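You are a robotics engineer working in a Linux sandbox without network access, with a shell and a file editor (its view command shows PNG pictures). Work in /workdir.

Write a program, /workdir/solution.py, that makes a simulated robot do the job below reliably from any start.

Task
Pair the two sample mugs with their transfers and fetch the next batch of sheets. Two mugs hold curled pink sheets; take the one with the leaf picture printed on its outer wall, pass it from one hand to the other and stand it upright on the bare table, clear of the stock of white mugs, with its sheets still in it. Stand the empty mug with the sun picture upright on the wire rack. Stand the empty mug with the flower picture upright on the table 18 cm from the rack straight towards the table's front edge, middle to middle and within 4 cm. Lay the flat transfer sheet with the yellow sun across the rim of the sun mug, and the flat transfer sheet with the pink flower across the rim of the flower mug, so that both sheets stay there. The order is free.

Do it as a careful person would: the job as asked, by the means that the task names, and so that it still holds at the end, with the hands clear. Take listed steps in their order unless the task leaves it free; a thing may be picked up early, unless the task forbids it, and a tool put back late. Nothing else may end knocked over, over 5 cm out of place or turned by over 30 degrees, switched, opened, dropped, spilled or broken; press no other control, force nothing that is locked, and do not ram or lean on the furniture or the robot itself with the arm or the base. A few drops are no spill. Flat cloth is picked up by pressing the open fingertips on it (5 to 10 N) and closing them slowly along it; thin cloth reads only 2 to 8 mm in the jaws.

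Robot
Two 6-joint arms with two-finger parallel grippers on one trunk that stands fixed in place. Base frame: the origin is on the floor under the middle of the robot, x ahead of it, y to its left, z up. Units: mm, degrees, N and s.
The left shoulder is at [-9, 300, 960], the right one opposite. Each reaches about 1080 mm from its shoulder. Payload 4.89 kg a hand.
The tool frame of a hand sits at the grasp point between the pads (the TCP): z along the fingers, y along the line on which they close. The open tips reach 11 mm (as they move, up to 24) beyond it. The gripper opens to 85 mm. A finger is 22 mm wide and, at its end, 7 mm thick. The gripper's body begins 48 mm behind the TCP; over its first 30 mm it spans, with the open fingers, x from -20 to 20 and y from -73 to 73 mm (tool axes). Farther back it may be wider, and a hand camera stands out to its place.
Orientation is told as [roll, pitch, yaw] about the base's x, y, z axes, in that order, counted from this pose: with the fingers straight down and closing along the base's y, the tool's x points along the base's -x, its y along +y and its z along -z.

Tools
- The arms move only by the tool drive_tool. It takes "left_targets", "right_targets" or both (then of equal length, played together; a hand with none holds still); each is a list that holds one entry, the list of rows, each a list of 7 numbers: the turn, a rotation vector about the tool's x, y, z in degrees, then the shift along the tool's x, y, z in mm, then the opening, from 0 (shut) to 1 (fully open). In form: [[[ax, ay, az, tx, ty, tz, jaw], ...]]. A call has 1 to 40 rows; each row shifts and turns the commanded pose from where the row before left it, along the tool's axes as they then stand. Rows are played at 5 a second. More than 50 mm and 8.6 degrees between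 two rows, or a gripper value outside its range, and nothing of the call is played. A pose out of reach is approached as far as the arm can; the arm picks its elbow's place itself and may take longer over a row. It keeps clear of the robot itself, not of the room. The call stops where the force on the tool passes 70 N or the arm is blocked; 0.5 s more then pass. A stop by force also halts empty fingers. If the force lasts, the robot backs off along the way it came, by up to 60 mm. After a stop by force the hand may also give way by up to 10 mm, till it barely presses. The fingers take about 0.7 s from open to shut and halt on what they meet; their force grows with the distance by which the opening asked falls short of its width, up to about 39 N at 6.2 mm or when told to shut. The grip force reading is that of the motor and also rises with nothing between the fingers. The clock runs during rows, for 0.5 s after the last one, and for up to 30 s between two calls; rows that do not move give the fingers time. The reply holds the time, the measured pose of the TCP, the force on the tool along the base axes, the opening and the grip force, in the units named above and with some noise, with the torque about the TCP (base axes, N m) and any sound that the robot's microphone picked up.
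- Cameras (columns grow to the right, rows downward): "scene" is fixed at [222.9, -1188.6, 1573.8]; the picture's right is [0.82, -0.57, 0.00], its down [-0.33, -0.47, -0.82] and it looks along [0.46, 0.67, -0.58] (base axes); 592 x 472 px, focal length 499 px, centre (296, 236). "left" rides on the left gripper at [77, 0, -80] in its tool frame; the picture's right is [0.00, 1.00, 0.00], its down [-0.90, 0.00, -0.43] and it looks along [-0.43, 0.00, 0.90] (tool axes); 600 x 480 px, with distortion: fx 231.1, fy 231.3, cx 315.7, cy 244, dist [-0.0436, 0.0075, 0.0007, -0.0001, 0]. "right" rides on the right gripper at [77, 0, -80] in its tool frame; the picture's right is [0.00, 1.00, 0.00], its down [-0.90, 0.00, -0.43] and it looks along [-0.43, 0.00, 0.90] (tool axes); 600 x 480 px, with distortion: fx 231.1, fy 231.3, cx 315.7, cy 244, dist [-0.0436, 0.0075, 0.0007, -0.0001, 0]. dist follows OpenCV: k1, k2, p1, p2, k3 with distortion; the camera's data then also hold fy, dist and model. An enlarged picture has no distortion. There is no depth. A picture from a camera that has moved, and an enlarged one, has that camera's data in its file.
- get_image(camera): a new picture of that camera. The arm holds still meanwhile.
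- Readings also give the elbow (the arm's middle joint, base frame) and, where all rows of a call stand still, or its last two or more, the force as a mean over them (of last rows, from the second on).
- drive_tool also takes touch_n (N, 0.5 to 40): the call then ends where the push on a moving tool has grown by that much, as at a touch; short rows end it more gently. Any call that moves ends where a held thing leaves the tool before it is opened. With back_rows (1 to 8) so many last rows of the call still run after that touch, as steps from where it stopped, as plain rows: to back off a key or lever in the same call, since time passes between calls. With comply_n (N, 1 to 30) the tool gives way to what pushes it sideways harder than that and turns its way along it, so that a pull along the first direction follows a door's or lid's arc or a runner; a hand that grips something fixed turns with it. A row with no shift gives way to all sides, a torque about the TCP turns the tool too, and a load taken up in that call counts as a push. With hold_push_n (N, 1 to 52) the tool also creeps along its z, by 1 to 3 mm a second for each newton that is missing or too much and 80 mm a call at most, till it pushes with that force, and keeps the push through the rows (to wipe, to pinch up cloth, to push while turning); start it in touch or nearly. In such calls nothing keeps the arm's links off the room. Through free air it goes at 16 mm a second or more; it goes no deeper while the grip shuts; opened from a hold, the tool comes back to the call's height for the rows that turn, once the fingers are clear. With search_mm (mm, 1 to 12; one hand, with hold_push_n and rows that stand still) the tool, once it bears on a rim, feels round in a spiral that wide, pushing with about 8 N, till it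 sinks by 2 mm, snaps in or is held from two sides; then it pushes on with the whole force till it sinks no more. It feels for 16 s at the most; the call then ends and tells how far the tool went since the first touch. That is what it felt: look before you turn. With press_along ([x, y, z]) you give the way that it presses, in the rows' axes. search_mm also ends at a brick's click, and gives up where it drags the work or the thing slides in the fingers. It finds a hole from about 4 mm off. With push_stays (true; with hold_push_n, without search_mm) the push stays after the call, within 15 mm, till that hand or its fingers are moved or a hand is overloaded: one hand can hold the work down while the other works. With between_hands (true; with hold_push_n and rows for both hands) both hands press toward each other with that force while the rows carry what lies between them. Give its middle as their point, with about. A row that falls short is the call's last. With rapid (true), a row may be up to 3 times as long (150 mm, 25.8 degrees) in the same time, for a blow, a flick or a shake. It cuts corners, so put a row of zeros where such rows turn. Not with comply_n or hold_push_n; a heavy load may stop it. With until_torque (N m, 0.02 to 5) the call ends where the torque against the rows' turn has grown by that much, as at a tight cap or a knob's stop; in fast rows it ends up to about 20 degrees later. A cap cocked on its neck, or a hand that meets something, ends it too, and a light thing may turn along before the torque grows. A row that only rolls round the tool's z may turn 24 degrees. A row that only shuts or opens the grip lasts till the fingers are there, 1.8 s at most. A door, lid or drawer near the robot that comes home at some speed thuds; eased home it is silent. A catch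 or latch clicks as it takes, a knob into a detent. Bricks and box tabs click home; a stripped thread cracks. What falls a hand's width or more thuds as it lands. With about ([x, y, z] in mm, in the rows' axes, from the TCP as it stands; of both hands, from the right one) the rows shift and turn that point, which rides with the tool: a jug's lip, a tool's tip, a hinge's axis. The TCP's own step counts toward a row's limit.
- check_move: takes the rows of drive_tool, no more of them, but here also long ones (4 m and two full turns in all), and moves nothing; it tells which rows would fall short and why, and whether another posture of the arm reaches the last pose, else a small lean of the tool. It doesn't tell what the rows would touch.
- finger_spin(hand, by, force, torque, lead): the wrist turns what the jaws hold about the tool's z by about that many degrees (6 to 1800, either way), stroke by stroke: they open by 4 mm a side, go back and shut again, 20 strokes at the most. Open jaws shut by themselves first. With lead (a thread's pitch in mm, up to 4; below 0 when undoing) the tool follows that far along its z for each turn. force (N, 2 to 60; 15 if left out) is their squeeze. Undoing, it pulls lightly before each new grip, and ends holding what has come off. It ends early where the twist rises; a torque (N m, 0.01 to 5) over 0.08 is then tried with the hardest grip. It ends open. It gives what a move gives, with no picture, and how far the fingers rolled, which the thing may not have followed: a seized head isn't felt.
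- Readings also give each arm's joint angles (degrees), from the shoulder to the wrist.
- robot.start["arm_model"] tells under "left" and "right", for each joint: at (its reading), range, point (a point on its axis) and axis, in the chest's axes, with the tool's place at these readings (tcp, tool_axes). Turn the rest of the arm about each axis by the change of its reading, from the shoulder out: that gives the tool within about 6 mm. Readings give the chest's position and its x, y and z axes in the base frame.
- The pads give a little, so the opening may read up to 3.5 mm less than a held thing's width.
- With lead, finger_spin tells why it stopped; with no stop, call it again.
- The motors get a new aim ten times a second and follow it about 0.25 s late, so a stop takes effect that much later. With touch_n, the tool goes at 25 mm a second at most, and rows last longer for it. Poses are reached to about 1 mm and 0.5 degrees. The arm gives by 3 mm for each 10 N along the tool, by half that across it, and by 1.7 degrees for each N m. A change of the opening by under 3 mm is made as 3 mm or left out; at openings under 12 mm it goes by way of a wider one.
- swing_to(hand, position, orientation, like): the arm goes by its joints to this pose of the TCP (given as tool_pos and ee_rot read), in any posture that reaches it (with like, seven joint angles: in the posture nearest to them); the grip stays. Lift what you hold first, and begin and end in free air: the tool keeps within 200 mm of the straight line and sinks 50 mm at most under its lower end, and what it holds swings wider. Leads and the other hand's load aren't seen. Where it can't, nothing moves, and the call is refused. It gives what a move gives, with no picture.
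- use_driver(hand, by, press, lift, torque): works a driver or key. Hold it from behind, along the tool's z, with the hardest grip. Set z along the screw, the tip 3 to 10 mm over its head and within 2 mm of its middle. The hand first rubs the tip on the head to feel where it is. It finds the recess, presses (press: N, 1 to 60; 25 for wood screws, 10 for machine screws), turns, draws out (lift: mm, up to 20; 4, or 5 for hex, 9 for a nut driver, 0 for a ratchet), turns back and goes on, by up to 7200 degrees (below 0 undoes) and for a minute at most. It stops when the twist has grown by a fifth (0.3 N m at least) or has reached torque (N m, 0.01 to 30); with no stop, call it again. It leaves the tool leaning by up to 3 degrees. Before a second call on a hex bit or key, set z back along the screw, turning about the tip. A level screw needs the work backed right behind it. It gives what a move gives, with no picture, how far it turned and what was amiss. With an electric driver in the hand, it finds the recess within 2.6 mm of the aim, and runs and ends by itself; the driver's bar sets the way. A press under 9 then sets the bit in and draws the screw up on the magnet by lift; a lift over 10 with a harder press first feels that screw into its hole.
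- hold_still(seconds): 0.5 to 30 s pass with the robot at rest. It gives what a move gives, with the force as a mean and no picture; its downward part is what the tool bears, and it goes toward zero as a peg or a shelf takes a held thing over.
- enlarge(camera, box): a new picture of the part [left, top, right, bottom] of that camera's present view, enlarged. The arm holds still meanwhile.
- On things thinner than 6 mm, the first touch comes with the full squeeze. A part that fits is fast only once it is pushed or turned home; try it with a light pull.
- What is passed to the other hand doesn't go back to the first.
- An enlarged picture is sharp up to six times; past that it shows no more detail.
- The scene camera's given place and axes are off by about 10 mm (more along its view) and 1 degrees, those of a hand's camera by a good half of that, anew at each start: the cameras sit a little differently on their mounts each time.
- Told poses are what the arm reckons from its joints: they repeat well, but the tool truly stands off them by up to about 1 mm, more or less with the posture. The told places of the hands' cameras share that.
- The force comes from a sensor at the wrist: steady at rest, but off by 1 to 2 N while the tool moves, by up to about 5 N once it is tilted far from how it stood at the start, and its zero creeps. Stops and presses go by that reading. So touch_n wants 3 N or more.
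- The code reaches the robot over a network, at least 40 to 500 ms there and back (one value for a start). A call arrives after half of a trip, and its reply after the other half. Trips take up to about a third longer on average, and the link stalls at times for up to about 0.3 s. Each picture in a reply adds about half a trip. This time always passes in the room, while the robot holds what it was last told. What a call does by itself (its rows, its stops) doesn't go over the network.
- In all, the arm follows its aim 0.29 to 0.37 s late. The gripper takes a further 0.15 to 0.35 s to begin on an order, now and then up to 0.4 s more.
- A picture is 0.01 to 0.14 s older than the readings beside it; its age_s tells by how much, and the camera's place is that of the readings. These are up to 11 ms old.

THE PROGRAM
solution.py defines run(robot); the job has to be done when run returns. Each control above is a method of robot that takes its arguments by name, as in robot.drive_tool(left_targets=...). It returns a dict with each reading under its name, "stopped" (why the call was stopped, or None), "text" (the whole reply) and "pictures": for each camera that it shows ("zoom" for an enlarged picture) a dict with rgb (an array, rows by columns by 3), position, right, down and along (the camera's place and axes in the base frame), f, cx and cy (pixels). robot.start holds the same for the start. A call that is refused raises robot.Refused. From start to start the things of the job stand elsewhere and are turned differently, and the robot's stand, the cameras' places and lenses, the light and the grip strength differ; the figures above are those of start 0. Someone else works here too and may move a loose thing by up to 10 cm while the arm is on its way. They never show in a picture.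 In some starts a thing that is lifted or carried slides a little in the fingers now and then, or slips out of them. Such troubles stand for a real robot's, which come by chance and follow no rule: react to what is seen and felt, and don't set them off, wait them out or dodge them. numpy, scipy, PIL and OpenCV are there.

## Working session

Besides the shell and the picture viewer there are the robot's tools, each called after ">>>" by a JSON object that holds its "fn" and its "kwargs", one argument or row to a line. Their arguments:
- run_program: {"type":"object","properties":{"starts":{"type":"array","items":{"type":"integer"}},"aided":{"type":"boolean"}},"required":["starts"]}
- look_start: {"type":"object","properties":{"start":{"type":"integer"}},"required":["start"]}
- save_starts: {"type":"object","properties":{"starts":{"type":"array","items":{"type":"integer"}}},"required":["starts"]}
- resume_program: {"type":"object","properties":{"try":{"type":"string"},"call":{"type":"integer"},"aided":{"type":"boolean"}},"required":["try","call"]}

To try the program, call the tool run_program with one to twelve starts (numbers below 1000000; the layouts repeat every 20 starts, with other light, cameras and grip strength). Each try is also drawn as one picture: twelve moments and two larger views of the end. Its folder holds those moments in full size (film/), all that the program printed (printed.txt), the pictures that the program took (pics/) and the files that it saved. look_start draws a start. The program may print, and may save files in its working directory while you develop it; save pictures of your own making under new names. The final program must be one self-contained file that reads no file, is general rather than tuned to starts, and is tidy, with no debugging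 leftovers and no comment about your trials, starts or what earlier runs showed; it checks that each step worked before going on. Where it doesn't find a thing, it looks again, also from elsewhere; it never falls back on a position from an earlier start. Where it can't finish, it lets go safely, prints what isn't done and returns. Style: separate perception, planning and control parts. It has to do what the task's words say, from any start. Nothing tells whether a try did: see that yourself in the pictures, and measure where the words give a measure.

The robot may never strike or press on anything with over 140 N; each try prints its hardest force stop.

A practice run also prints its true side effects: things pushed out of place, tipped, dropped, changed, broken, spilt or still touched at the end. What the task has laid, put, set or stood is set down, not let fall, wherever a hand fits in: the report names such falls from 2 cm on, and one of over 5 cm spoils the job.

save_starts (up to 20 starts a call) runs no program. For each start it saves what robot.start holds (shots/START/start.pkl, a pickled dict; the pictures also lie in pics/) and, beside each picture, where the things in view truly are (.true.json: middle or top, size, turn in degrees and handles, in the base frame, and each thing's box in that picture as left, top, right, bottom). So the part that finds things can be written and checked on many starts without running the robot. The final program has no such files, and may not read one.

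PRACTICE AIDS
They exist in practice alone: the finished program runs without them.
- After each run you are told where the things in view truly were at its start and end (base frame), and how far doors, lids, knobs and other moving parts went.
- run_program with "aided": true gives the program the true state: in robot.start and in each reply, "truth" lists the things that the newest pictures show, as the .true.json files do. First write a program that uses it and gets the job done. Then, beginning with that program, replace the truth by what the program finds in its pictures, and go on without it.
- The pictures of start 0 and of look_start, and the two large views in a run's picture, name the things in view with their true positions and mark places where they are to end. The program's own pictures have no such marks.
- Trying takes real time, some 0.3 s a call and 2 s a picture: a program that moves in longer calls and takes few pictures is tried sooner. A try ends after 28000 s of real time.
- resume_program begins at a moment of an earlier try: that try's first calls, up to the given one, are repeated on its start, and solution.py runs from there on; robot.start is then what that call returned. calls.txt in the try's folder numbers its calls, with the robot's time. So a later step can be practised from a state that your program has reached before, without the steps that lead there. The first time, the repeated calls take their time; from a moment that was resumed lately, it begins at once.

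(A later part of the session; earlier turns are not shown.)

```bash
cd /workdir && cat dev/p3_ctrl.py dev/p4_job.py
```

```text
# ======================================================================================
# Control
# ======================================================================================

class Rig:
    """The robot and its newest readings."""

    def __init__(self, robot):
        self.robot = robot
        self.readings = dict(robot.start)

    def call(self, control, **arguments):
        try:
            reply = getattr(self.robot, control)(**arguments)
        except self.robot.Refused as refusal:
            raise Trouble(f"{control} was refused: {refusal}") from refusal
        self.readings.update(reply)
        return reply


class Arm:
    """One arm with its gripper."""

    ROWS_PER_CALL = 40

    def __init__(self, rig, side):
        self.rig, self.side = rig, side
        self.kinematics = Kinematics(rig.readings["arm_model"][side],
                                     np.array(rig.readings["chest position"]))
        self.mount = Mount()
        self.opening = min(self.width, FULL_OPENING)
        self.widths = (0.0, 0.0)     # between which the held thing's width lies
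        self.trail = []              # the poses passed since the fingers shut on something

    def reading(self, name):
        return np.array(self.rig.readings[f"{self.side}_{name}"], float)

    @property
    def pose(self):
        R = Rotation.from_euler("xyz", self.reading("ee_rot"), degrees=True).as_matrix()
        return Pose(self.reading("tool_pos"), R @ FINGERS_DOWN)

    @property
    def width(self):
        return float(self.reading("gripper_width"))

    def play(self, rows, **options):
        return self.rig.call("drive_tool", **{f"{self.side}_targets": [rows]}, **options)

    def row(self, spin=(0, 0, 0), shift=(0, 0, 0)):
        return [*map(float, spin), *map(float, shift), self.opening / FULL_OPENING]

    def follow(self, *targets, speed=220.0, spin_speed=40.0, opening=None, settle=0, **options):
        """Go straight through the targets; tells why the robot stopped early, if it did."""
        if opening is not None:
            self.opening = opening
        last, rows = self.pose, []
        way = plan_way(self.kinematics, last, self.reading("joint angles"), targets,
                       bool(self.trail), speed / 5, spin_speed / 5)
        if way is None:
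            raise Trouble(f"the {self.side} arm has no way to {np.round(targets[-1].p).tolist()}")
        for pose in way:
            rows.append(self.row(turn_vector(last.R.T @ pose.R), last.R.T @ (pose.p - last.p)))
            last = pose
        rows += [self.row()] * settle
        for first in range(0, len(rows), self.ROWS_PER_CALL):
            reply = self.play(rows[first:first + self.ROWS_PER_CALL], **options)
            if reply["stopped"]:
                return reply["stopped"]
        return None

    def move(self, *targets, **options):
        """Go straight through the targets, and make sure of having arrived."""
        stopped = self.follow(*targets, **options)
        if self.trail and not stopped:
            self.trail += targets
        goal, pose = targets[-1], self.pose
        if stopped or np.linalg.norm(pose.p - goal.p) > 9 or \
                np.linalg.norm(turn_vector(pose.R.T @ goal.R)) > 3:
            raise Trouble(f"the {self.side} hand did not reach {np.round(goal.p).tolist()}: "
                          f"{stopped or 'it fell short'}")

    def feel(self, target, force=4.0, speed=12.0):
        """Creep towards the target; True if the hand met something on the way."""
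        return self.follow(target, speed=speed, touch_n=force) is not None

    def swing(self, pose, joints):
        angles = Rotation.from_matrix(pose.R @ FINGERS_DOWN).as_euler("xyz", degrees=True)
        reply = self.rig.call("swing_to", hand=self.side, position=pose.p.tolist(),
                              orientation=angles.tolist(), like=joints.tolist())
        if reply["stopped"]:
            raise Trouble(f"the {self.side} arm was stopped: {reply['stopped']}")

    def grip(self, *openings):
        """Take the fingers through these openings, without moving the hand."""
        rows = []
        for self.opening in openings:
            rows.append(self.row())
        self.play(rows)

    def over(self, target, height, **options):
        """Rise to a height, cross over, and come down on the target."""
        pose = self.pose
        way = [Pose(at_height(pose.p, height), pose.R)] if pose.p[2] < height - 5 else []
        if target.p[2] < height - 5:
            way.append(Pose(at_height(target.p, height), target.R))
        self.move(*way, target, **options)

    def ease_onto(self, target, approach):
        """Bring the open fingers round a thing that barely fits, trying aside after a touch."""
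        for aside in (0.0, 2.0, -2.0, 4.0, -4.0):
            goal = shifted(target, aside * target.R[:, 1])
            if aside:
                self.move(shifted(goal, -approach), speed=40.0)
            if not self.feel(goal, speed=20.0) or np.linalg.norm(self.pose.p - goal.p) < 3.0:
                return
        self.move(shifted(target, -approach), speed=40.0)
        raise Trouble("the fingers do not get round the mug")

    def take(self, widths, *openings):
        """Shut the fingers by way of these openings on a thing whose width is in a range."""
        self.grip(*openings, 0.0)
        self.widths, self.trail = widths, [self.pose]
        if not self.holding:
            self.release(openings[0] + 15.0)
            raise Trouble(f"the {self.side} hand got no hold")

    @property
    def holding(self):
        return bool(self.trail) and self.widths[0] < self.width < self.widths[1]

    def check_hold(self):
        if not self.holding:
            raise Trouble(f"the {self.side} hand has lost what it held")

    def carry(self, *targets, **options):
        """Move with a thing, making sure after each stretch that it is still held."""
        for target in targets:
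            self.move(target, **options)
            self.check_hold()

    def set_down(self, drop):
        """Lower the held mug by up to this much, till it stands."""
        touched = self.feel(shifted(self.pose, -drop * UP))
        self.check_hold()
        if not touched:
            raise Trouble("the mug did not touch down")

    def put_back(self):
        """Take the held mug back the way that it came, and stand it there."""
        origin, *way = self.trail
        self.move(*way[::-1], shifted(origin, 22.0 * UP), speed=120.0)
        self.feel(shifted(origin, -(HANDOVER_HEIGHT + 35.0) * UP))
        self.release(self.width + 30.0)

    def release(self, opening):
        """Open slowly to this width."""
        opening = min(opening, FULL_OPENING)
        first = min(max(self.width + 6.0, 13.0), opening)
        self.grip(*np.linspace(first, opening, 2 + int((opening - first) / 14.0)))
        self.trail = []

    def picture(self):
        reply = self.rig.call("get_image", camera=self.side)
        return View(reply["pictures"][self.side], self.mount, masked=not self.trail)


# ======================================================================================
# The job
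# ======================================================================================

def viewpoint(x, y, z, R):
    return Pose(np.array([x, y, z], float), R)


# The right camera sees the table from these poses; they differ enough to calibrate it.
TABLE_VIEWS = [viewpoint(560, -300, 1080, hanging(0)),
               viewpoint(560, -330, 1030, hanging(80)),
               viewpoint(770, -200, 1040, hanging(0, 10, 0)),
               viewpoint(660, 110, 1050, hanging(-30)),
               viewpoint(560, -200, 1010, hanging(-90, 15, 90)),
               viewpoint(480, -260, 1000, hanging(-140, 20, 40))]
MORE_TABLE_VIEWS = [viewpoint(720, -330, 1040, reaching(10, 20)),
                    viewpoint(700, -80, 1040, reaching(50, 20)),
                    viewpoint(520, 80, 1020, hanging(-80)),
                    viewpoint(480, -120, 1080, hanging(0))]
STOCK_VIEWS = [viewpoint(700, -760, 1100, reaching(-10, 25)),
               viewpoint(730, -900, 1070, reaching(-20, 30))]
MORE_STOCK_VIEWS = [viewpoint(720, -1000, 1060, reaching(-28, 35)),
                    viewpoint(830, -930, 1060, reaching(-22, 38)),
                    viewpoint(560, -880, 1080, reaching(-25, 25)),
                    viewpoint(800, -600, 1080, reaching(0, 28))]
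STOCK_AREA = ((380.0, -1250.0), (1120.0, -420.0))
LEFT_REST = viewpoint(560, 410, 1060, level(-8, 15))
RIGHT_REST = viewpoint(520, -220, 1060, reaching(90, 20))

MUG_WIDTHS = (72.0, 83.5)        # what the fingers read across a mug, its wall and a sheet
WALL_WIDTHS = (2.5, 12.0)
SHEET_WIDTHS = (0.5, 6.0)

Step = namedtuple("Step", "name done action")
HeldSheet = namedtuple("HeldSheet", "name place")


class Job:
    """The steps of the job, each checked, and tried again from a fresh look if it fails."""

    TRIES = 4                        # of a step
    ROUNDS = 14                      # of looking afresh

    def __init__(self, robot):
        rig = Rig(robot)
        self.left, self.right = Arm(rig, "left"), Arm(rig, "right")
        self.z = None                # the table's height
        self.scene = None
        self.held_sheet = None
        self.rack_doubted = False
        self.leaf_passed = False
        self.leaf_stands = False
        self.sheets_spilt = False
        self.tries = Counter()

    # --- Looking ----------------------------------------------------------------------

    @property
    def safe_height(self):
        """The fingers pass over two tiers of mugs at this height."""
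        return np.inf if self.z is None else self.z + 2 * MUG_HEIGHT + 50.0

    def view_from(self, pose):
        arm = self.right
        height = max(pose.p[2], min(arm.pose.p[2], self.safe_height + 20.0))
        arm.over(pose, height, opening=FULL_OPENING, settle=1)
        return arm.picture()

    def look_down(self, point, height=240.0, yaw=0.0):
        """A picture from straight above a point, the fingers at this height over the table."""
        return self.view_from(plan_look(self.right.kinematics, at_height(point, self.z + height), yaw))

    def side_looks(self, mug, mugs):
        return plan_side_looks(self.right.kinematics, mug, mugs,
                               max(self.safe_height, mug.rim[2] + 75.0))

    def survey_poses(self):
        yield TABLE_VIEWS
        yield MORE_TABLE_VIEWS
        if len(self.scene.mugs) < 2:
            yield [pose for mug in self.scene.strays()[:3]
                   for pose in self.side_looks(mug, self.scene.others)]

    def survey(self):
        """Find everything on the table, with more views if something is not seen."""
        before, views = self.scene, []
        in_hand = {f"the {self.held_sheet.name} sheet"} if self.held_sheet else set()
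        for poses in self.survey_poses():
            views += [self.view_from(pose) for pose in poses]
            if self.z is None:
                self.z = calibrate(views, self.right.mount, Scene.LOW, Scene.HIGH)
            self.scene = Scene(views, self.z, before)
            missing = self.scene.missing() - in_hand
            if not missing:
                return
        print(f"Not seen: {', '.join(sorted(missing))}.")

    def leaf_haunts(self):
        """Views with the mugs that they show: of the table, then of the stock."""
        yield list(self.scene.views), self.scene.others
        views = []
        for poses in (STOCK_VIEWS, MORE_STOCK_VIEWS):
            views += [self.view_from(pose) for pose in poses]
            yield views, find_stock(views, *STOCK_AREA, self.z)

    def find_leaf_mug(self):
        """The leaf mug and the mugs round it; those with pink sheets are seen from the side."""
        for views, mugs in self.leaf_haunts():
            holders = find_holders(views, mugs)
            for pose in (pose for mug in holders for pose in self.side_looks(mug, mugs)):
                views.append(self.view_from(pose))
                leaf = find_printed(views, holders, mugs, "leaf")
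                if leaf:
                    height = max(self.safe_height, leaf.rim[2] + 75.0) - self.z
                    yaw = heading_of(leaf.rim - self.right.kinematics.base) - 150.0
                    views.append(self.look_down(leaf.rim, height, yaw))
                    self.confirm_rim(views[-1], leaf)
                    leaf.handle = find_handle(views, leaf, mugs)
                    return leaf, [mug for mug in mugs if mug is not leaf]
        raise Trouble("the leaf mug is not seen")

    @staticmethod
    def confirm_rim(view, mug, tolerance=12.0):
        """Bring a mug's place up to date from a new picture; it must be about where it was."""
        rim = fit_rim([view], mug.rim)
        if rim is None or apart(rim, mug.rim) > tolerance:
            raise Trouble("a mug is not where it was")
        mug.rim = at_height(rim, mug.rim[2])

    def inspect_mug(self, name, yaw=0.0):
        """Look down on a sample mug for its exact place and its handle."""
        mug = self.scene.mugs.get(name)
        if mug is None:
            raise Trouble(f"the {name} mug is not seen")
        view = self.look_down(mug.rim, yaw=yaw)
        self.confirm_rim(view, mug)
        mug.handle = find_handle([view], mug, self.scene.others)
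        return mug

    def confirm_sheet(self, view, name, place):
        """Bring the place of a sheet on the table up to date from a new picture."""
        sheet = find_sheets([view], Plane.around(place, 200.0, 2.0)).get(name)
        if sheet is None:
            raise Trouble(f"the {name} sheet is not where it was")
        self.scene.sheets[name] = sheet
        return sheet

    def inspect_sheet(self, name, place):
        """Look down on a sheet that lies on the table near a place."""
        if self.scene.edge.depth(place) < 40:
            view = self.look_down(place + 30.0 * towards(self.scene.edge.inward), 150.0)
        else:
            view = self.look_down(place)
        return self.confirm_sheet(view, name, place)

    def confirm_rack(self, view):
        """Make sure that the rack has not moved; if it is hidden, a new survey must tell, once."""
        centre = self.scene.rack.centre
        rack = find_rack([view], Plane.around(centre, 260.0, 2.0))
        if rack is None and not self.rack_doubted:
            self.rack_doubted = True
            raise Trouble("the rack is not seen")
        if rack and apart(rack.centre, centre) > 12:
            raise Trouble("the rack has moved")

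    # --- The leaf mug -----------------------------------------------------------------

    def fetch_leaf_mug(self):
        mug, neighbours = self.find_leaf_mug()
        self.scene.others = [other for other in self.scene.others if apart(other.rim, mug.rim) > 30]
        if self.leaf_passed:
            self.retake_leaf_mug(mug)
        else:
            self.hand_over(self.lift_leaf_mug(mug, neighbours))
        self.stand_leaf_mug()

    def lift_leaf_mug(self, mug, neighbours):
        """Bring the leaf mug to the place of the handover; gives the left hand's heading."""
        arm = self.right
        grip, way, heading = plan_leaf_fetch(arm.kinematics, self.left.kinematics, self.scene,
                                             mug, neighbours)
        arm.move(Pose(at_height(grip.p, arm.pose.p[2]), grip.R))
        arm.move(Pose(mug.rim + 28.0 * UP, grip.R), speed=70.0, settle=1)
        self.confirm_rim(arm.picture(), mug, 4.0)
        arm.ease_onto(Pose(mug.rim - BODY_GRIP_DEPTH * UP, grip.R), -34.0 * UP)
        arm.take(MUG_WIDTHS, 70.0)
        caught = arm.feel(shifted(arm.pose, 20.0 * UP), force=14.0, speed=20.0)
        arm.check_hold()
        if caught:
            raise Trouble("the leaf mug is caught")
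        arm.carry(way[0], speed=80.0)
        arm.carry(way[1], speed=170.0, spin_speed=32.0)
        arm.carry(way[2], speed=100.0, settle=1)
        arm.trail = [arm.pose]
        return heading

    def held_rim(self):
        """Where the rim of the mug in the right hand is, which may have slid in the fingers."""
        view = self.right.picture()
        as_taken = self.right.pose.p + BODY_GRIP_DEPTH * UP
        rims = (fit_rim([view], as_taken - slid * UP, height_doubt=20.0) for slid in (0.0, 8.0, 16.0))
        return next((rim for rim in rims if rim is not None), as_taken)

    def approach_side(self, rim, heading):
        """Bring the open left hand down beside a mug."""
        take, ahead = side_grip(rim, heading), towards(heading)
        self.left.move(shifted(take, 130.0 * UP - 100.0 * ahead), shifted(take, -90.0 * ahead),
                       opening=FULL_OPENING)

    def take_from_side(self, rim, heading):
        take, ahead = side_grip(rim, heading), towards(heading)
        self.left.move(shifted(take, -50.0 * ahead), speed=60.0)
        self.left.ease_onto(take, 50.0 * ahead)
        self.left.take(MUG_WIDTHS, 70.0)

    def hand_over(self, heading):
        left, right = self.left, self.right
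        rim = self.held_rim()
        drop = (rim[2] - MUG_HEIGHT - self.z - HANDOVER_HEIGHT) * UP
        right.carry(shifted(right.pose, -drop), speed=50.0)
        self.approach_side(rim - drop, heading)
        rim = self.held_rim()
        right.check_hold()
        self.take_from_side(rim, heading)
        right.release(FULL_OPENING)
        self.leaf_passed = True
        right.move(backed(right.pose, 60.0), speed=50.0)
        right.move(RIGHT_REST)
        left.check_hold()

    def retake_leaf_mug(self, mug):
        """Take the leaf mug, which has been passed on already, from the table."""
        heading = plan_side_grip(self.left.kinematics, mug)
        self.rest_right()
        self.approach_side(mug.rim, heading)
        self.take_from_side(mug.rim, heading)
        self.left.carry(shifted(self.left.pose, HANDOVER_HEIGHT * UP), speed=40.0)

    def stand_leaf_mug(self):
        arm, scene = self.left, self.scene
        spot, heading = plan_leaf_place(arm.kinematics, scene)
        end = Pose(at_height(spot, arm.pose.p[2]), side_grip(spot, heading).R)
        via = plan_detour(scene, arm.pose.p, end.p, HANDLE_REACH, obstacles(scene))
        arm.carry(Pose(via, side_grip(via, heading_of(via - arm.kinematics.base) - 15.0).R), end,
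                  speed=120.0, spin_speed=25.0)
        arm.set_down(HANDOVER_HEIGHT + 20.0)
        arm.release(FULL_OPENING)
        arm.move(shifted(arm.pose, -60.0 * towards(heading)), speed=40.0)
        arm.move(shifted(arm.pose, 120.0 * UP), settle=1)
        view = arm.picture()
        mugs = find_rims([view], Plane.around(spot + MUG_HEIGHT * UP, 110.0, 2.0))
        arm.move(LEFT_REST)
        if not mugs:
            raise Trouble("the leaf mug does not stand where it was put")
        scene.others.append(mugs[0])
        self.sheets_spilt = pinkness([view], mugs[0], []) < 0.016
        self.leaf_stands = True

    # --- The sample mugs --------------------------------------------------------------

    def mug_done(self, name):
        scene = self.scene
        return bool(name in scene.mugs and scene.rack and scene.edge) and \
            apart(scene.mugs[name].rim, goal_of(scene, name)) < 22

    def move_mug(self, name):
        arm, scene = self.right, self.scene
        goal = goal_of(scene, name)
        if name in scene.laid:
            raise Trouble(f"the {name} mug is out of place under its sheet")
        for sheet_name, sheet in list(scene.sheets.items()):
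            if apart(sheet.centre, goal) < 170:
                self.slide_to_edge(sheet_name)
        self.confirm_rack(self.look_down(scene.rack.centre - 30.0 * towards(scene.edge.inward)))
        mug = self.inspect_mug(name)
        take, put = plan_rim_carry(arm.kinematics, scene, mug, goal)

        arm.move(Pose(at_height(take.p, arm.pose.p[2] - 30.0), take.R), shifted(take, 42.0 * UP),
                 settle=1)
        before = mug.rim
        self.confirm_rim(arm.picture(), mug, 5.0)
        take = shifted(take, mug.rim - before)
        lift, *way = plan_mug_way(scene, mug, goal, take, put)
        arm.grip(38.0)
        if arm.feel(take, speed=25.0):
            raise Trouble(f"the fingers met something at the {name} mug")
        arm.take(WALL_WIDTHS, 25.0, 15.0)
        arm.carry(lift, speed=50.0)
        arm.carry(*way, speed=130.0)
        if name == "sun":
            self.confirm_rack(arm.picture())
        arm.set_down(lift.p[2] - put.p[2] + 8.0)
        arm.release(38.0)
        arm.move(shifted(arm.pose, 50.0 * UP), speed=80.0)
        mug.rim = goal + MUG_HEIGHT * UP
        self.inspect_mug(name)

    # --- The flat sheets --------------------------------------------------------------

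    def slide_to_edge(self, name):
        """Slide a sheet with the fingertips till it overhangs the front edge; gives the sheet."""
        arm, scene = self.right, self.scene
        if name not in scene.sheets or not scene.edge:
            raise Trouble(f"the {name} sheet is not seen")
        sheet = self.inspect_sheet(name, scene.sheets[name].centre)
        for _ in range(5):
            if overhangs(sheet, scene.edge):
                return sheet
            press, *way = plan_slide(arm.kinematics, scene, sheet)
            arm.move(Pose(at_height(press.p, self.z + 150.0), press.R), shifted(press, 55.0 * UP),
                     settle=1)
            if apart(self.confirm_sheet(arm.picture(), name, sheet.centre).centre, sheet.centre) > 6:
                raise Trouble(f"the {name} sheet has moved")
            arm.move(shifted(press, 12.0 * UP), speed=80.0, opening=42.0)
            if not arm.feel(shifted(press, -8.0 * UP), force=3.0, speed=10.0):
                raise Trouble("the fingertips did not meet the sheet")
            height = arm.pose.p[2]
            arm.move(*(Pose(at_height(pose.p, height), pose.R) for pose in way), speed=55.0,
                     spin_speed=15.0, hold_push_n=4.0)
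            arm.move(shifted(arm.pose, 20.0 * UP), speed=40.0)
            sheet = self.inspect_sheet(name, at_height(way[-1].p, self.z))
        raise Trouble(f"the {name} sheet does not follow the fingertips")

    def take_sheet(self, name, sheet):
        """Take an overhanging sheet with the left hand and lift it."""
        arm = self.left
        grip = plan_sheet_grip(sheet, self.scene.edge)
        ready = backed(grip, 40.0)
        arm.move(above_edge(grip), shifted(ready, 80.0 * UP), opening=30.0)
        arm.move(ready, speed=90.0)
        if arm.feel(grip, force=6.0, speed=25.0):
            raise Trouble("the left hand met something at the table's edge")
        arm.take(SHEET_WIDTHS, 21.0, 13.0)
        del self.scene.sheets[name]
        self.held_sheet = HeldSheet(name, sheet_in_hand(grip, sheet))
        arm.carry(shifted(grip, 170.0 * UP), speed=100.0)

    def return_sheet(self):
        """Lay the sheet in the left hand back over the table's edge."""
        arm, origin = self.left, self.left.trail[0]
        self.rest_right()
        arm.move(above_edge(origin), shifted(origin, 100.0 * UP))
        arm.move(origin, speed=50.0)
        arm.release(21.0)
        self.held_sheet = None
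        self.rest_left()

    def lower_sheet(self, mug, heading):
        """Bring the held sheet onto a rim that the right camera has just seen in its place.

        The far corner droops: it is brought beyond the rim, lowered, and drawn back level.
        """
        arm = self.left
        lay = laying_pose(mug.rim, heading, *self.held_sheet.place)
        beyond = 15.0 * towards(heading_of(mug.rim - lay.p))
        rolled = level(heading, roll=12.0)
        arm.carry(Pose(backed(lay, 95.0).p + 75.0 * UP, rolled), speed=130.0)
        self.confirm_rim(self.right.picture(), mug, 5.0)
        arm.carry(Pose(lay.p + beyond + 70.0 * UP, rolled), speed=130.0)
        arm.carry(Pose(lay.p + beyond + 22.0 * UP, rolled), speed=45.0)
        arm.move(Pose(lay.p + 12.0 * UP, level(heading, roll=6.0)), shifted(lay, 3.0 * UP),
                 speed=22.0, spin_speed=10.0)
        arm.check_hold()

    def sheet_on_rim(self, name, mug):
        """The sheet that the right camera sees at the height of a mug's rim, or None."""
        return find_sheets([self.right.picture()], Plane.around(mug.rim, 130.0, 2.0)).get(name)

    def sheet_done(self, name):
        sheet, mug = self.scene.laid.get(name), self.scene.mugs.get(name)
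        return bool(sheet and mug) and apart(sheet.centre, mug.rim) < 22

    def lay_sheet(self, name):
        arm, scene = self.left, self.scene
        if self.held_sheet and self.held_sheet.name != name:
            self.return_sheet()
            raise Trouble("the other sheet had to be laid back")
        sheet = None if self.held_sheet else self.slide_to_edge(name)
        mug = self.inspect_mug(name, yaw=-60.0)
        self.right.move(shifted(self.right.pose, 70.0 * UP))
        heading = laying_heading(arm.kinematics, mug, obstacles(scene, without=[mug], rack=False))
        if sheet:
            self.take_sheet(name, sheet)
        self.lower_sheet(mug, heading)
        sheet = self.sheet_on_rim(name, mug)
        if sheet is None:
            arm.carry(shifted(arm.pose, 70.0 * UP), speed=80.0)
            self.lower_sheet(mug, heading)
            sheet = self.sheet_on_rim(name, mug)
        place = sheet_in_hand(arm.pose, sheet) if sheet else self.held_sheet.place
        lay = laying_pose(mug.rim, heading, *place)
        arm.move(shifted(lay, 3.0 * UP), lay, speed=15.0)
        arm.release(21.0)
        self.held_sheet = None
        arm.move(backed(lay, 50.0), speed=50.0)
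        arm.move(shifted(backed(lay, 70.0), 110.0 * UP), LEFT_REST)
        sheet = self.sheet_on_rim(name, mug)
        if sheet is None:
            raise Trouble(f"the {name} sheet is not seen on its mug")
        scene.laid[name] = sheet

    # --- Going through the steps ------------------------------------------------------

    def rest_left(self):
        arm = self.left
        if np.linalg.norm(arm.pose.p - LEFT_REST.p) > 20:
            arm.move(backed(arm.pose, 85.0), speed=50.0)
            arm.over(LEFT_REST, self.z + 210.0)

    def rest_right(self):
        self.right.over(RIGHT_REST, RIGHT_REST.p[2])

    def raise_right(self):
        arm = self.right
        if arm.pose.p[2] < self.safe_height - 5:
            arm.move(backed(arm.pose, 40.0), speed=50.0)
            arm.move(Pose(at_height(arm.pose.p, self.safe_height + 40.0), arm.pose.R))

    def clear_hands(self):
        """Stand back a mug that a hand still holds, and withdraw both hands."""
        left, right = self.left, self.right
        for arm in (left, right):
            if arm.trail and not arm.holding:
                arm.release(arm.width + 30.0)
        if not left.holding:
            self.held_sheet = None
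        if right.holding:
            self.rest_left()
            right.put_back()
        self.raise_right()
        if left.holding and not self.held_sheet:
            left.put_back()
        self.rest_left()

    def steps(self):
        """The steps in the order in which they are done."""
        steps = [Step("the leaf mug passed on and stood on the table", lambda: self.leaf_stands,
                      self.fetch_leaf_mug)]
        steps += [Step(f"the {name} mug in its place", partial(self.mug_done, name),
                       partial(self.move_mug, name)) for name in ("sun", "flower")]
        steps += [Step(f"the {name} sheet on its mug", partial(self.sheet_done, name),
                       partial(self.lay_sheet, name)) for name in ("flower", "sun")]
        return steps

    def undone(self):
        return [step for step in self.steps() if not (self.scene and step.done())]

    def next_step(self):
        return next((step for step in self.undone() if self.tries[step.name] < self.TRIES), None)

    def work(self):
        """Do the steps that are not done, till a fresh survey shows none left to try."""
        self.left.swing(LEFT_REST, self.left.kinematics.posture(LEFT_REST, flipped=True))
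        for _ in range(self.ROUNDS):
            try:
                if self.scene:
                    self.clear_hands()
                self.survey()
                if not self.next_step():
                    return
                while step := self.next_step():
                    self.tries[step.name] += 1
                    step.action()
            except Trouble as trouble:
                print(f"Looking again: {trouble}.")

    def let_go(self):
        """Leave nothing in the hands, and the hands clear of everything."""
        if self.scene:
            self.clear_hands()
        if self.held_sheet:
            self.return_sheet()

    def report(self):
        left_over = [step.name for step in self.undone()]
        if self.sheets_spilt:
            left_over.append("the leaf mug's sheets kept in it")
        return f"Not done: {'; '.join(left_over)}." if left_over else "The job is done."


def run(robot):
    job = Job(robot)
    for stage in (job.work, job.let_go):
        try:
            stage()
        except Exception as error:
            print(f"Stopping: {error!r}.")
    print(job.report())
```

```bash
cd /workdir && sed -n 1,330p dev/p1_vision.py
```

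```text
# ======================================================================================
# Perception
# ======================================================================================

@dataclass
class Mug:
    rim: np.ndarray              # the middle of its rim
    strength: float = 0.0        # how plainly the rim shows
    handle: float | None = None  # the heading of its handle


@dataclass
class Rectangle:
    centre: np.ndarray
    angle: float
    size: np.ndarray             # along its angle, and across it

    def point(self, along, across):
        return self.centre + along * towards(self.angle) + across * towards(self.angle + 90.0)


@dataclass
class Edge:
    point: np.ndarray
    inward: float                # the heading from the edge into the table

    def depth(self, point):
        """How far a point lies behind the edge."""
        return float((point - self.point) @ towards(self.inward))

    def place(self, depth, y):
        """The point of the table at this depth, straight behind the edge's point at y."""
        along = towards(self.inward + 90.0)
        return self.point + along * (y - self.point[1]) / along[1] + depth * towards(self.inward)


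class Mount:
    """How a hand's camera truly sits, against its told place, and what the gripper hides."""

    def __init__(self):
        self.error = np.zeros(6)
        self.hidden = None

    def correct(self, told, error=None):
        error = self.error if error is None else error
        return Pose(told.p + told.R @ error[:3], told.R @ turn(error[3:]))

    def learn_gripper(self, views):
        """The gripper is what stays dark in all pictures and joins their lower border."""
        stack = np.array([cv2.blur(view.rgb.max(2), (3, 3)) for view in views])
        dark = (stack.max(0) < 0.62 * np.median(stack)).astype(np.uint8)
        dark = cv2.morphologyEx(dark, cv2.MORPH_CLOSE, np.ones((15, 15), np.uint8))
        labels, _ = ndimage.label(dark)
        gripper = np.isin(labels, labels[-1][labels[-1] > 0]).astype(np.uint8)
        self.hidden = cv2.dilate(gripper, np.ones((17, 17), np.uint8)) > 0


class View:
    """A picture with its camera; unless told otherwise, the open gripper is masked out."""

    def __init__(self, picture, mount, masked=True):
        self.rgb = np.asarray(picture["rgb"], np.float32)
        self.mount, self.masked = mount, masked
        self.told = Pose(np.array(picture["position"], float),
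                         np.column_stack([picture["right"], picture["down"], picture["along"]]))
        self.focus = np.array([picture["f"], picture.get("fy", picture["f"])])
        self.centre = np.array([picture["cx"], picture["cy"]]) - 0.5
        self.lens = np.array(picture.get("dist", np.zeros(5)), float)

    @property
    def eye(self):
        return self.mount.correct(self.told).p

    def local(self, points):
        """Points in the camera's own axes."""
        pose = self.mount.correct(self.told)
        return (points - pose.p) @ pose.R

    def pixels(self, points):
        local = self.local(points)
        depth = np.where(local[..., 2] > 5, local[..., 2], np.nan)
        x, y = local[..., 0] / depth, local[..., 1] / depth
        k1, k2, p1, p2, k3 = self.lens
        r2 = x * x + y * y
        radial = 1 + r2 * (k1 + r2 * (k2 + r2 * k3))
        bent = np.stack([x * radial + 2 * p1 * x * y + p2 * (r2 + 2 * x * x),
                         y * radial + p1 * (r2 + 2 * y * y) + 2 * p2 * x * y], -1)
        return np.nan_to_num(bent * self.focus + self.centre, nan=-99.0).clip(-99, 9999)

    def colours(self, points):
        """The colour seen towards each point; NaN outside the picture and behind the gripper."""
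        image = self.rgb.copy()
        if self.masked and self.mount.hidden is not None:
            image[self.mount.hidden] = np.nan
        pixels = self.pixels(points).astype(np.float32)
        found = cv2.remap(image, pixels.reshape(-1, pixels.shape[-2], 2), None, cv2.INTER_LINEAR,
                          borderMode=cv2.BORDER_CONSTANT, borderValue=(np.nan,) * 3)
        return found.reshape(points.shape)

    def paleness(self, points):
        """The blue channel's logarithm: high on white things and steel, low on wood."""
        return np.log(self.colours(points)[..., 2] + 12.0)


class Plane:
    """A level grid of points, onto which pictures are straightened."""

    def __init__(self, low, high, z, cell):
        self.cell = cell
        xs, ys = np.arange(low[0], high[0], cell), np.arange(low[1], high[1], cell)
        self.points = np.stack([*np.meshgrid(xs, ys, indexing="ij"),
                                np.full((len(xs), len(ys)), float(z))], -1)

    @classmethod
    def around(cls, point, reach, cell):
        return cls(point - reach, point + reach, point[2], cell)

    def place(self, index):
        return self.points[0, 0] + self.cell * np.array([index[0], index[1], 0.0])

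    def read(self, image, points):
        index = (np.asarray(points)[..., :2] - self.points[0, 0, :2]) / self.cell
        flat = ndimage.map_coordinates(image, index.reshape(-1, 2).T, order=1)
        return flat.reshape(index.shape[:-1])

    def moved(self, image, offset):
        """The image, each cell showing what lies at this offset from it."""
        matrix = np.array([[1, 0, -offset[1] / self.cell], [0, 1, -offset[0] / self.cell]])
        return cv2.warpAffine(image, matrix, image.shape[::-1], borderValue=np.nan)

    def peaks(self, score, least, spacing):
        """The cells of the local maxima, best first."""
        best = ndimage.maximum_filter(score, int(2 * spacing / self.cell) | 1)
        cells = np.argwhere((score >= best) & (score > least))
        return sorted(map(tuple, cells), key=lambda cell: -score[cell])


def mean_seen(values, axis=0, prior=1e-6):
    """The mean of what is not NaN, drawn towards zero by `prior` unseen values."""
    values = np.asarray(values)
    return np.nansum(values, axis) / (np.isfinite(values).sum(axis) + prior)


def smooth(image, sigma):
    """A blur that passes over NaN."""
    seen = np.isfinite(image).astype(np.float32)
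    total = cv2.GaussianBlur(np.nan_to_num(image).astype(np.float32), (0, 0), sigma)
    return total / (cv2.GaussianBlur(seen, (0, 0), sigma) + 1e-6)


def peak_place(values):
    """The place of each row's maximum, between the samples, and its height."""
    values = np.nan_to_num(values, nan=-9.0)
    best = values[:, 1:-1].argmax(1) + 1
    left, middle, right = (values[np.arange(len(values)), best + k] for k in (-1, 0, 1))
    shift = 0.5 * (left - right) / np.minimum(left - 2 * middle + right, -1e-9)
    real = (middle >= left) & (middle >= right) & (np.minimum(left, right) > -9.0)
    return best + shift.clip(-0.5, 0.5), np.where(real, middle, -9.0)


def warmth(colours):
    """About a third on wood, near zero on white, grey and black."""
    return (colours[..., 0] - colours[..., 2]) / (colours[..., 0] + colours[..., 2] + 25.0)


def is_wood(colours):
    return warmth(colours) > 0.16


def inks(colours, white):
    """Which of the colours are yellow, pink and green print on a white ground."""
    red, green, blue = np.moveaxis(colours / white, -1, 0)
    return {"sun": (green - blue > 0.2 * green) & (red > 0.95 * green) & (red > 0.6),
            "flower": (red - green > 0.17 * red) & (blue > 0.95 * green) & (red > 0.5),
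            "leaf": (green - red > 0.16 * green) & (green > 1.04 * blue) & (green > 0.2)}


# --- The table, and the camera's mount ------------------------------------------------

def sweep_table_height(views, low, high):
    """The height at which the straightened pictures of the wood agree best."""
    def agreement(z):
        points = Plane(low, high, z, 8.0).points
        images = [warmth(view.colours(points)) for view in views]
        images = np.array([np.where(np.isfinite(i), smooth(i, 1.2) - smooth(i, 5), np.nan)
                           for i in images])
        count = np.isfinite(images).sum(0)
        power = np.nansum(images ** 2, 0)
        return (np.nansum(images, 0) ** 2 - power).sum() / ((count - 1) * power).sum()
    lowest_eye = min(view.eye[2] for view in views)
    return max(np.arange(lowest_eye - 520, lowest_eye - 130, 8.0), key=agreement)


def match_texture(views, plane, search):
    """Spots of the table top that two views share: their numbers and rays, in camera axes."""
    half, reach = 16, int(search / plane.cell)
    details, spots, usable = [], [], []
    for view in views:
        colours = view.colours(plane.points)
        grey = np.log(colours.mean(-1) + 20.0)
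        detail = np.nan_to_num(smooth(grey, 0.9) - smooth(grey, 6.0)) * np.isfinite(grey)
        steep = np.linalg.norm(plane.points - view.eye, axis=-1) < \
            1.75 * (view.eye[2] - plane.points[0, 0, 2])
        good = ndimage.minimum_filter(np.isfinite(grey) & steep, 2 * half + 1) & \
            (smooth(is_wood(colours).astype(np.float32), 22.0) > 0.4)
        border = half + reach + 1
        good[:border] = good[-border:] = good[:, :border] = good[:, -border:] = False
        detail = np.tanh(detail / 0.08).astype(np.float32)
        corners = cv2.goodFeaturesToTrack(detail, 220, 0.002, 12, mask=good.astype(np.uint8),
                                          blockSize=17)
        details.append(detail)
        usable.append(good)
        spots.append([] if corners is None else corners[:, 0, ::-1].astype(int))
    matches = []
    for a, view in enumerate(views):
        for b in range(a + 1, len(views)):
            for i, j in (spot for spot in spots[a] if usable[b][tuple(spot)]):
                wide = half + reach
                fit = cv2.matchTemplate(details[b][i - wide:i + wide + 1, j - wide:j + wide + 1],
                                        details[a][i - half:i + half + 1, j - half:j + half + 1],
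                                        cv2.TM_CCOEFF_NORMED)
                row, column = np.unravel_index(fit.argmax(), fit.shape)
                cell, height = peak_place(np.array([fit[:, column], fit[row]]))
                if height.min() > 0.6:
                    matches.append((a, b, view.local(plane.place((i, j))),
                                    views[b].local(plane.place(cell - reach + (i, j)))))
    return [np.array(column) for column in zip(*matches)]


def calibrate(views, mount, low, high):
    """Fit the camera's mount and the table's height so that all views agree; gives the height."""
    mount.learn_gripper(views)
    state = np.r_[mount.error, sweep_table_height(views, low, high)]
    for search, scale in ((34.0, 3.0), (12.0, 1.0), (6.0, 0.6)):
        matches = match_texture(views, Plane(low, high, state[6], 1.4), search)
        if not matches or len(matches[0]) < 30:
            raise Trouble("too little of the table top is seen")

        def misfit(state):
            poses = [mount.correct(view.told, state[:6]) for view in views]
            eyes, axes = (np.array(part) for part in zip(*poses))
            hits = []
            for index, rays in zip(matches[:2], matches[2:]):
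                rays = np.einsum("nij,nj->ni", axes[index], rays)
                hits.append(eyes[index] + rays * ((state[6] - eyes[index, 2]) / rays[:, 2])[:, None])
            return np.r_[(hits[0] - hits[1])[:, :2].ravel(), state[:3] / 10.0, state[3:6]]

        state = least_squares(misfit, state, loss="soft_l1", f_scale=scale).x
        state = least_squares(misfit, state, loss="cauchy", f_scale=scale).x
        mount.error = state[:6]
    return float(state[6])


class TableMap:
    """Where the table top is bare."""

    def __init__(self, views, low, high, z):
        self.plane = Plane(low, high, z, 2.0)
        colours = np.array([view.colours(self.plane.points) for view in views])
        wood = ndimage.binary_opening(is_wood(colours), np.ones((1, 3, 3))).any(0)
        labels, _ = ndimage.label(ndimage.binary_closing(wood, np.ones((11, 11))))
        if not labels.any():
            raise Trouble("no table top is seen")
        self.bare = labels == np.bincount(labels[labels > 0]).argmax()
        self.room = ndimage.distance_transform_edt(self.bare) * self.plane.cell

    def clearance(self, point):
        return float(self.plane.read(self.room, point))


def find_front_edge(views, table_map):
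    """The outer side of the dark band along the near border of the wood."""
    columns = np.flatnonzero(table_map.bare.any(0))
    border = table_map.plane.points[table_map.bare.argmax(0)[columns], columns]
    near = border[border[:, 0] < np.percentile(border[:, 0], 25) + 12]
    edge = Edge(np.median(near, 0), 0.0)
    depths = np.arange(-36.0, 14.0, 0.5)
    found = []
    for view in (view for view in views if edge.depth(view.eye) > 20):
        starts = np.array([edge.place(0.0, y) for y in near[::3, 1]])
        starts = starts[np.abs(starts[:, 1] - view.eye[1]) < 260]
        if len(starts) == 0:
            continue
        grey = view.colours(starts[:, None] + depths[:, None] * towards(edge.inward)).mean(-1)
        place, height = peak_place(-ndimage.gaussian_filter1d(grey, 2.0, order=1))
        depth = depths[0] + 0.5 * place
        found += list((starts + depth[:, None] * towards(edge.inward))[height > 4.0])
    if len(found) < 12:
        return None
    x, y, z = np.array(found).T
    middle = np.median(y)
    offset, slope = least_squares(lambda line: line[0] + line[1] * (y - middle) - x,
                                  [np.median(x), 0.0], loss="cauchy").x
    return Edge(np.array([offset, middle, z[0]]), -np.degrees(np.arctan(slope)))


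# --- Mugs -----------------------------------------------------------------------------

def find_rims(views, plane):
    """The mugs whose rims lie in a plane: thin pale rings of the right size."""
    ridges = []
    for view in views:
        pale = view.paleness(plane.points).astype(np.float32)
        for spoke in towards(np.arange(0.0, 360.0, 15.0)):
            inner, rim, outer = (plane.moved(pale, (RIM_RADIUS + step) * spoke)
                                 for step in (-6.5, 0.0, 6.5))
            ridges.append((rim - np.maximum(inner, outer)).clip(-0.05, 0.12) / 0.12)
    score = smooth(mean_seen(ridges, prior=8.0), 0.7)
    return [Mug(plane.points[cell], float(score[cell])) for cell in plane.peaks(score, 0.25, 40.0)]


def find_stock(views, low, high, z):
    """The mugs that stand in one or two tiers on a table of this height."""
    return [mug for tier in (1, 2)
            for mug in find_rims(views, Plane(low, high, z + tier * MUG_HEIGHT, 2.0))]


def fit_rim(views, guess, search=7.0, height_doubt=1.0):
    """The middle of a rim near the guess, from its pale crest; None if there is none."""
    spokes = towards(np.arange(0.0, 360.0, 4.0))
    rim = np.array(guess, float)
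    for reach in (search, 4.0, 3.0):
        radii = RIM_RADIUS + np.arange(-reach - 7, reach + 7.1, 0.5)
        eyes, rays = [], []
        for view in views:
            pale = view.paleness(rim + spokes[:, None] * radii[:, None])
            pale = ndimage.gaussian_filter1d(pale, 2.0)
            crest = pale[:, 10:-10] - 0.5 * (pale[:, :-20] + pale[:, 20:])
            place, height = peak_place(crest[:, 4:-4])
            points = (rim + spokes * (radii[14] + 0.5 * place)[:, None])[height > 0.06]
```

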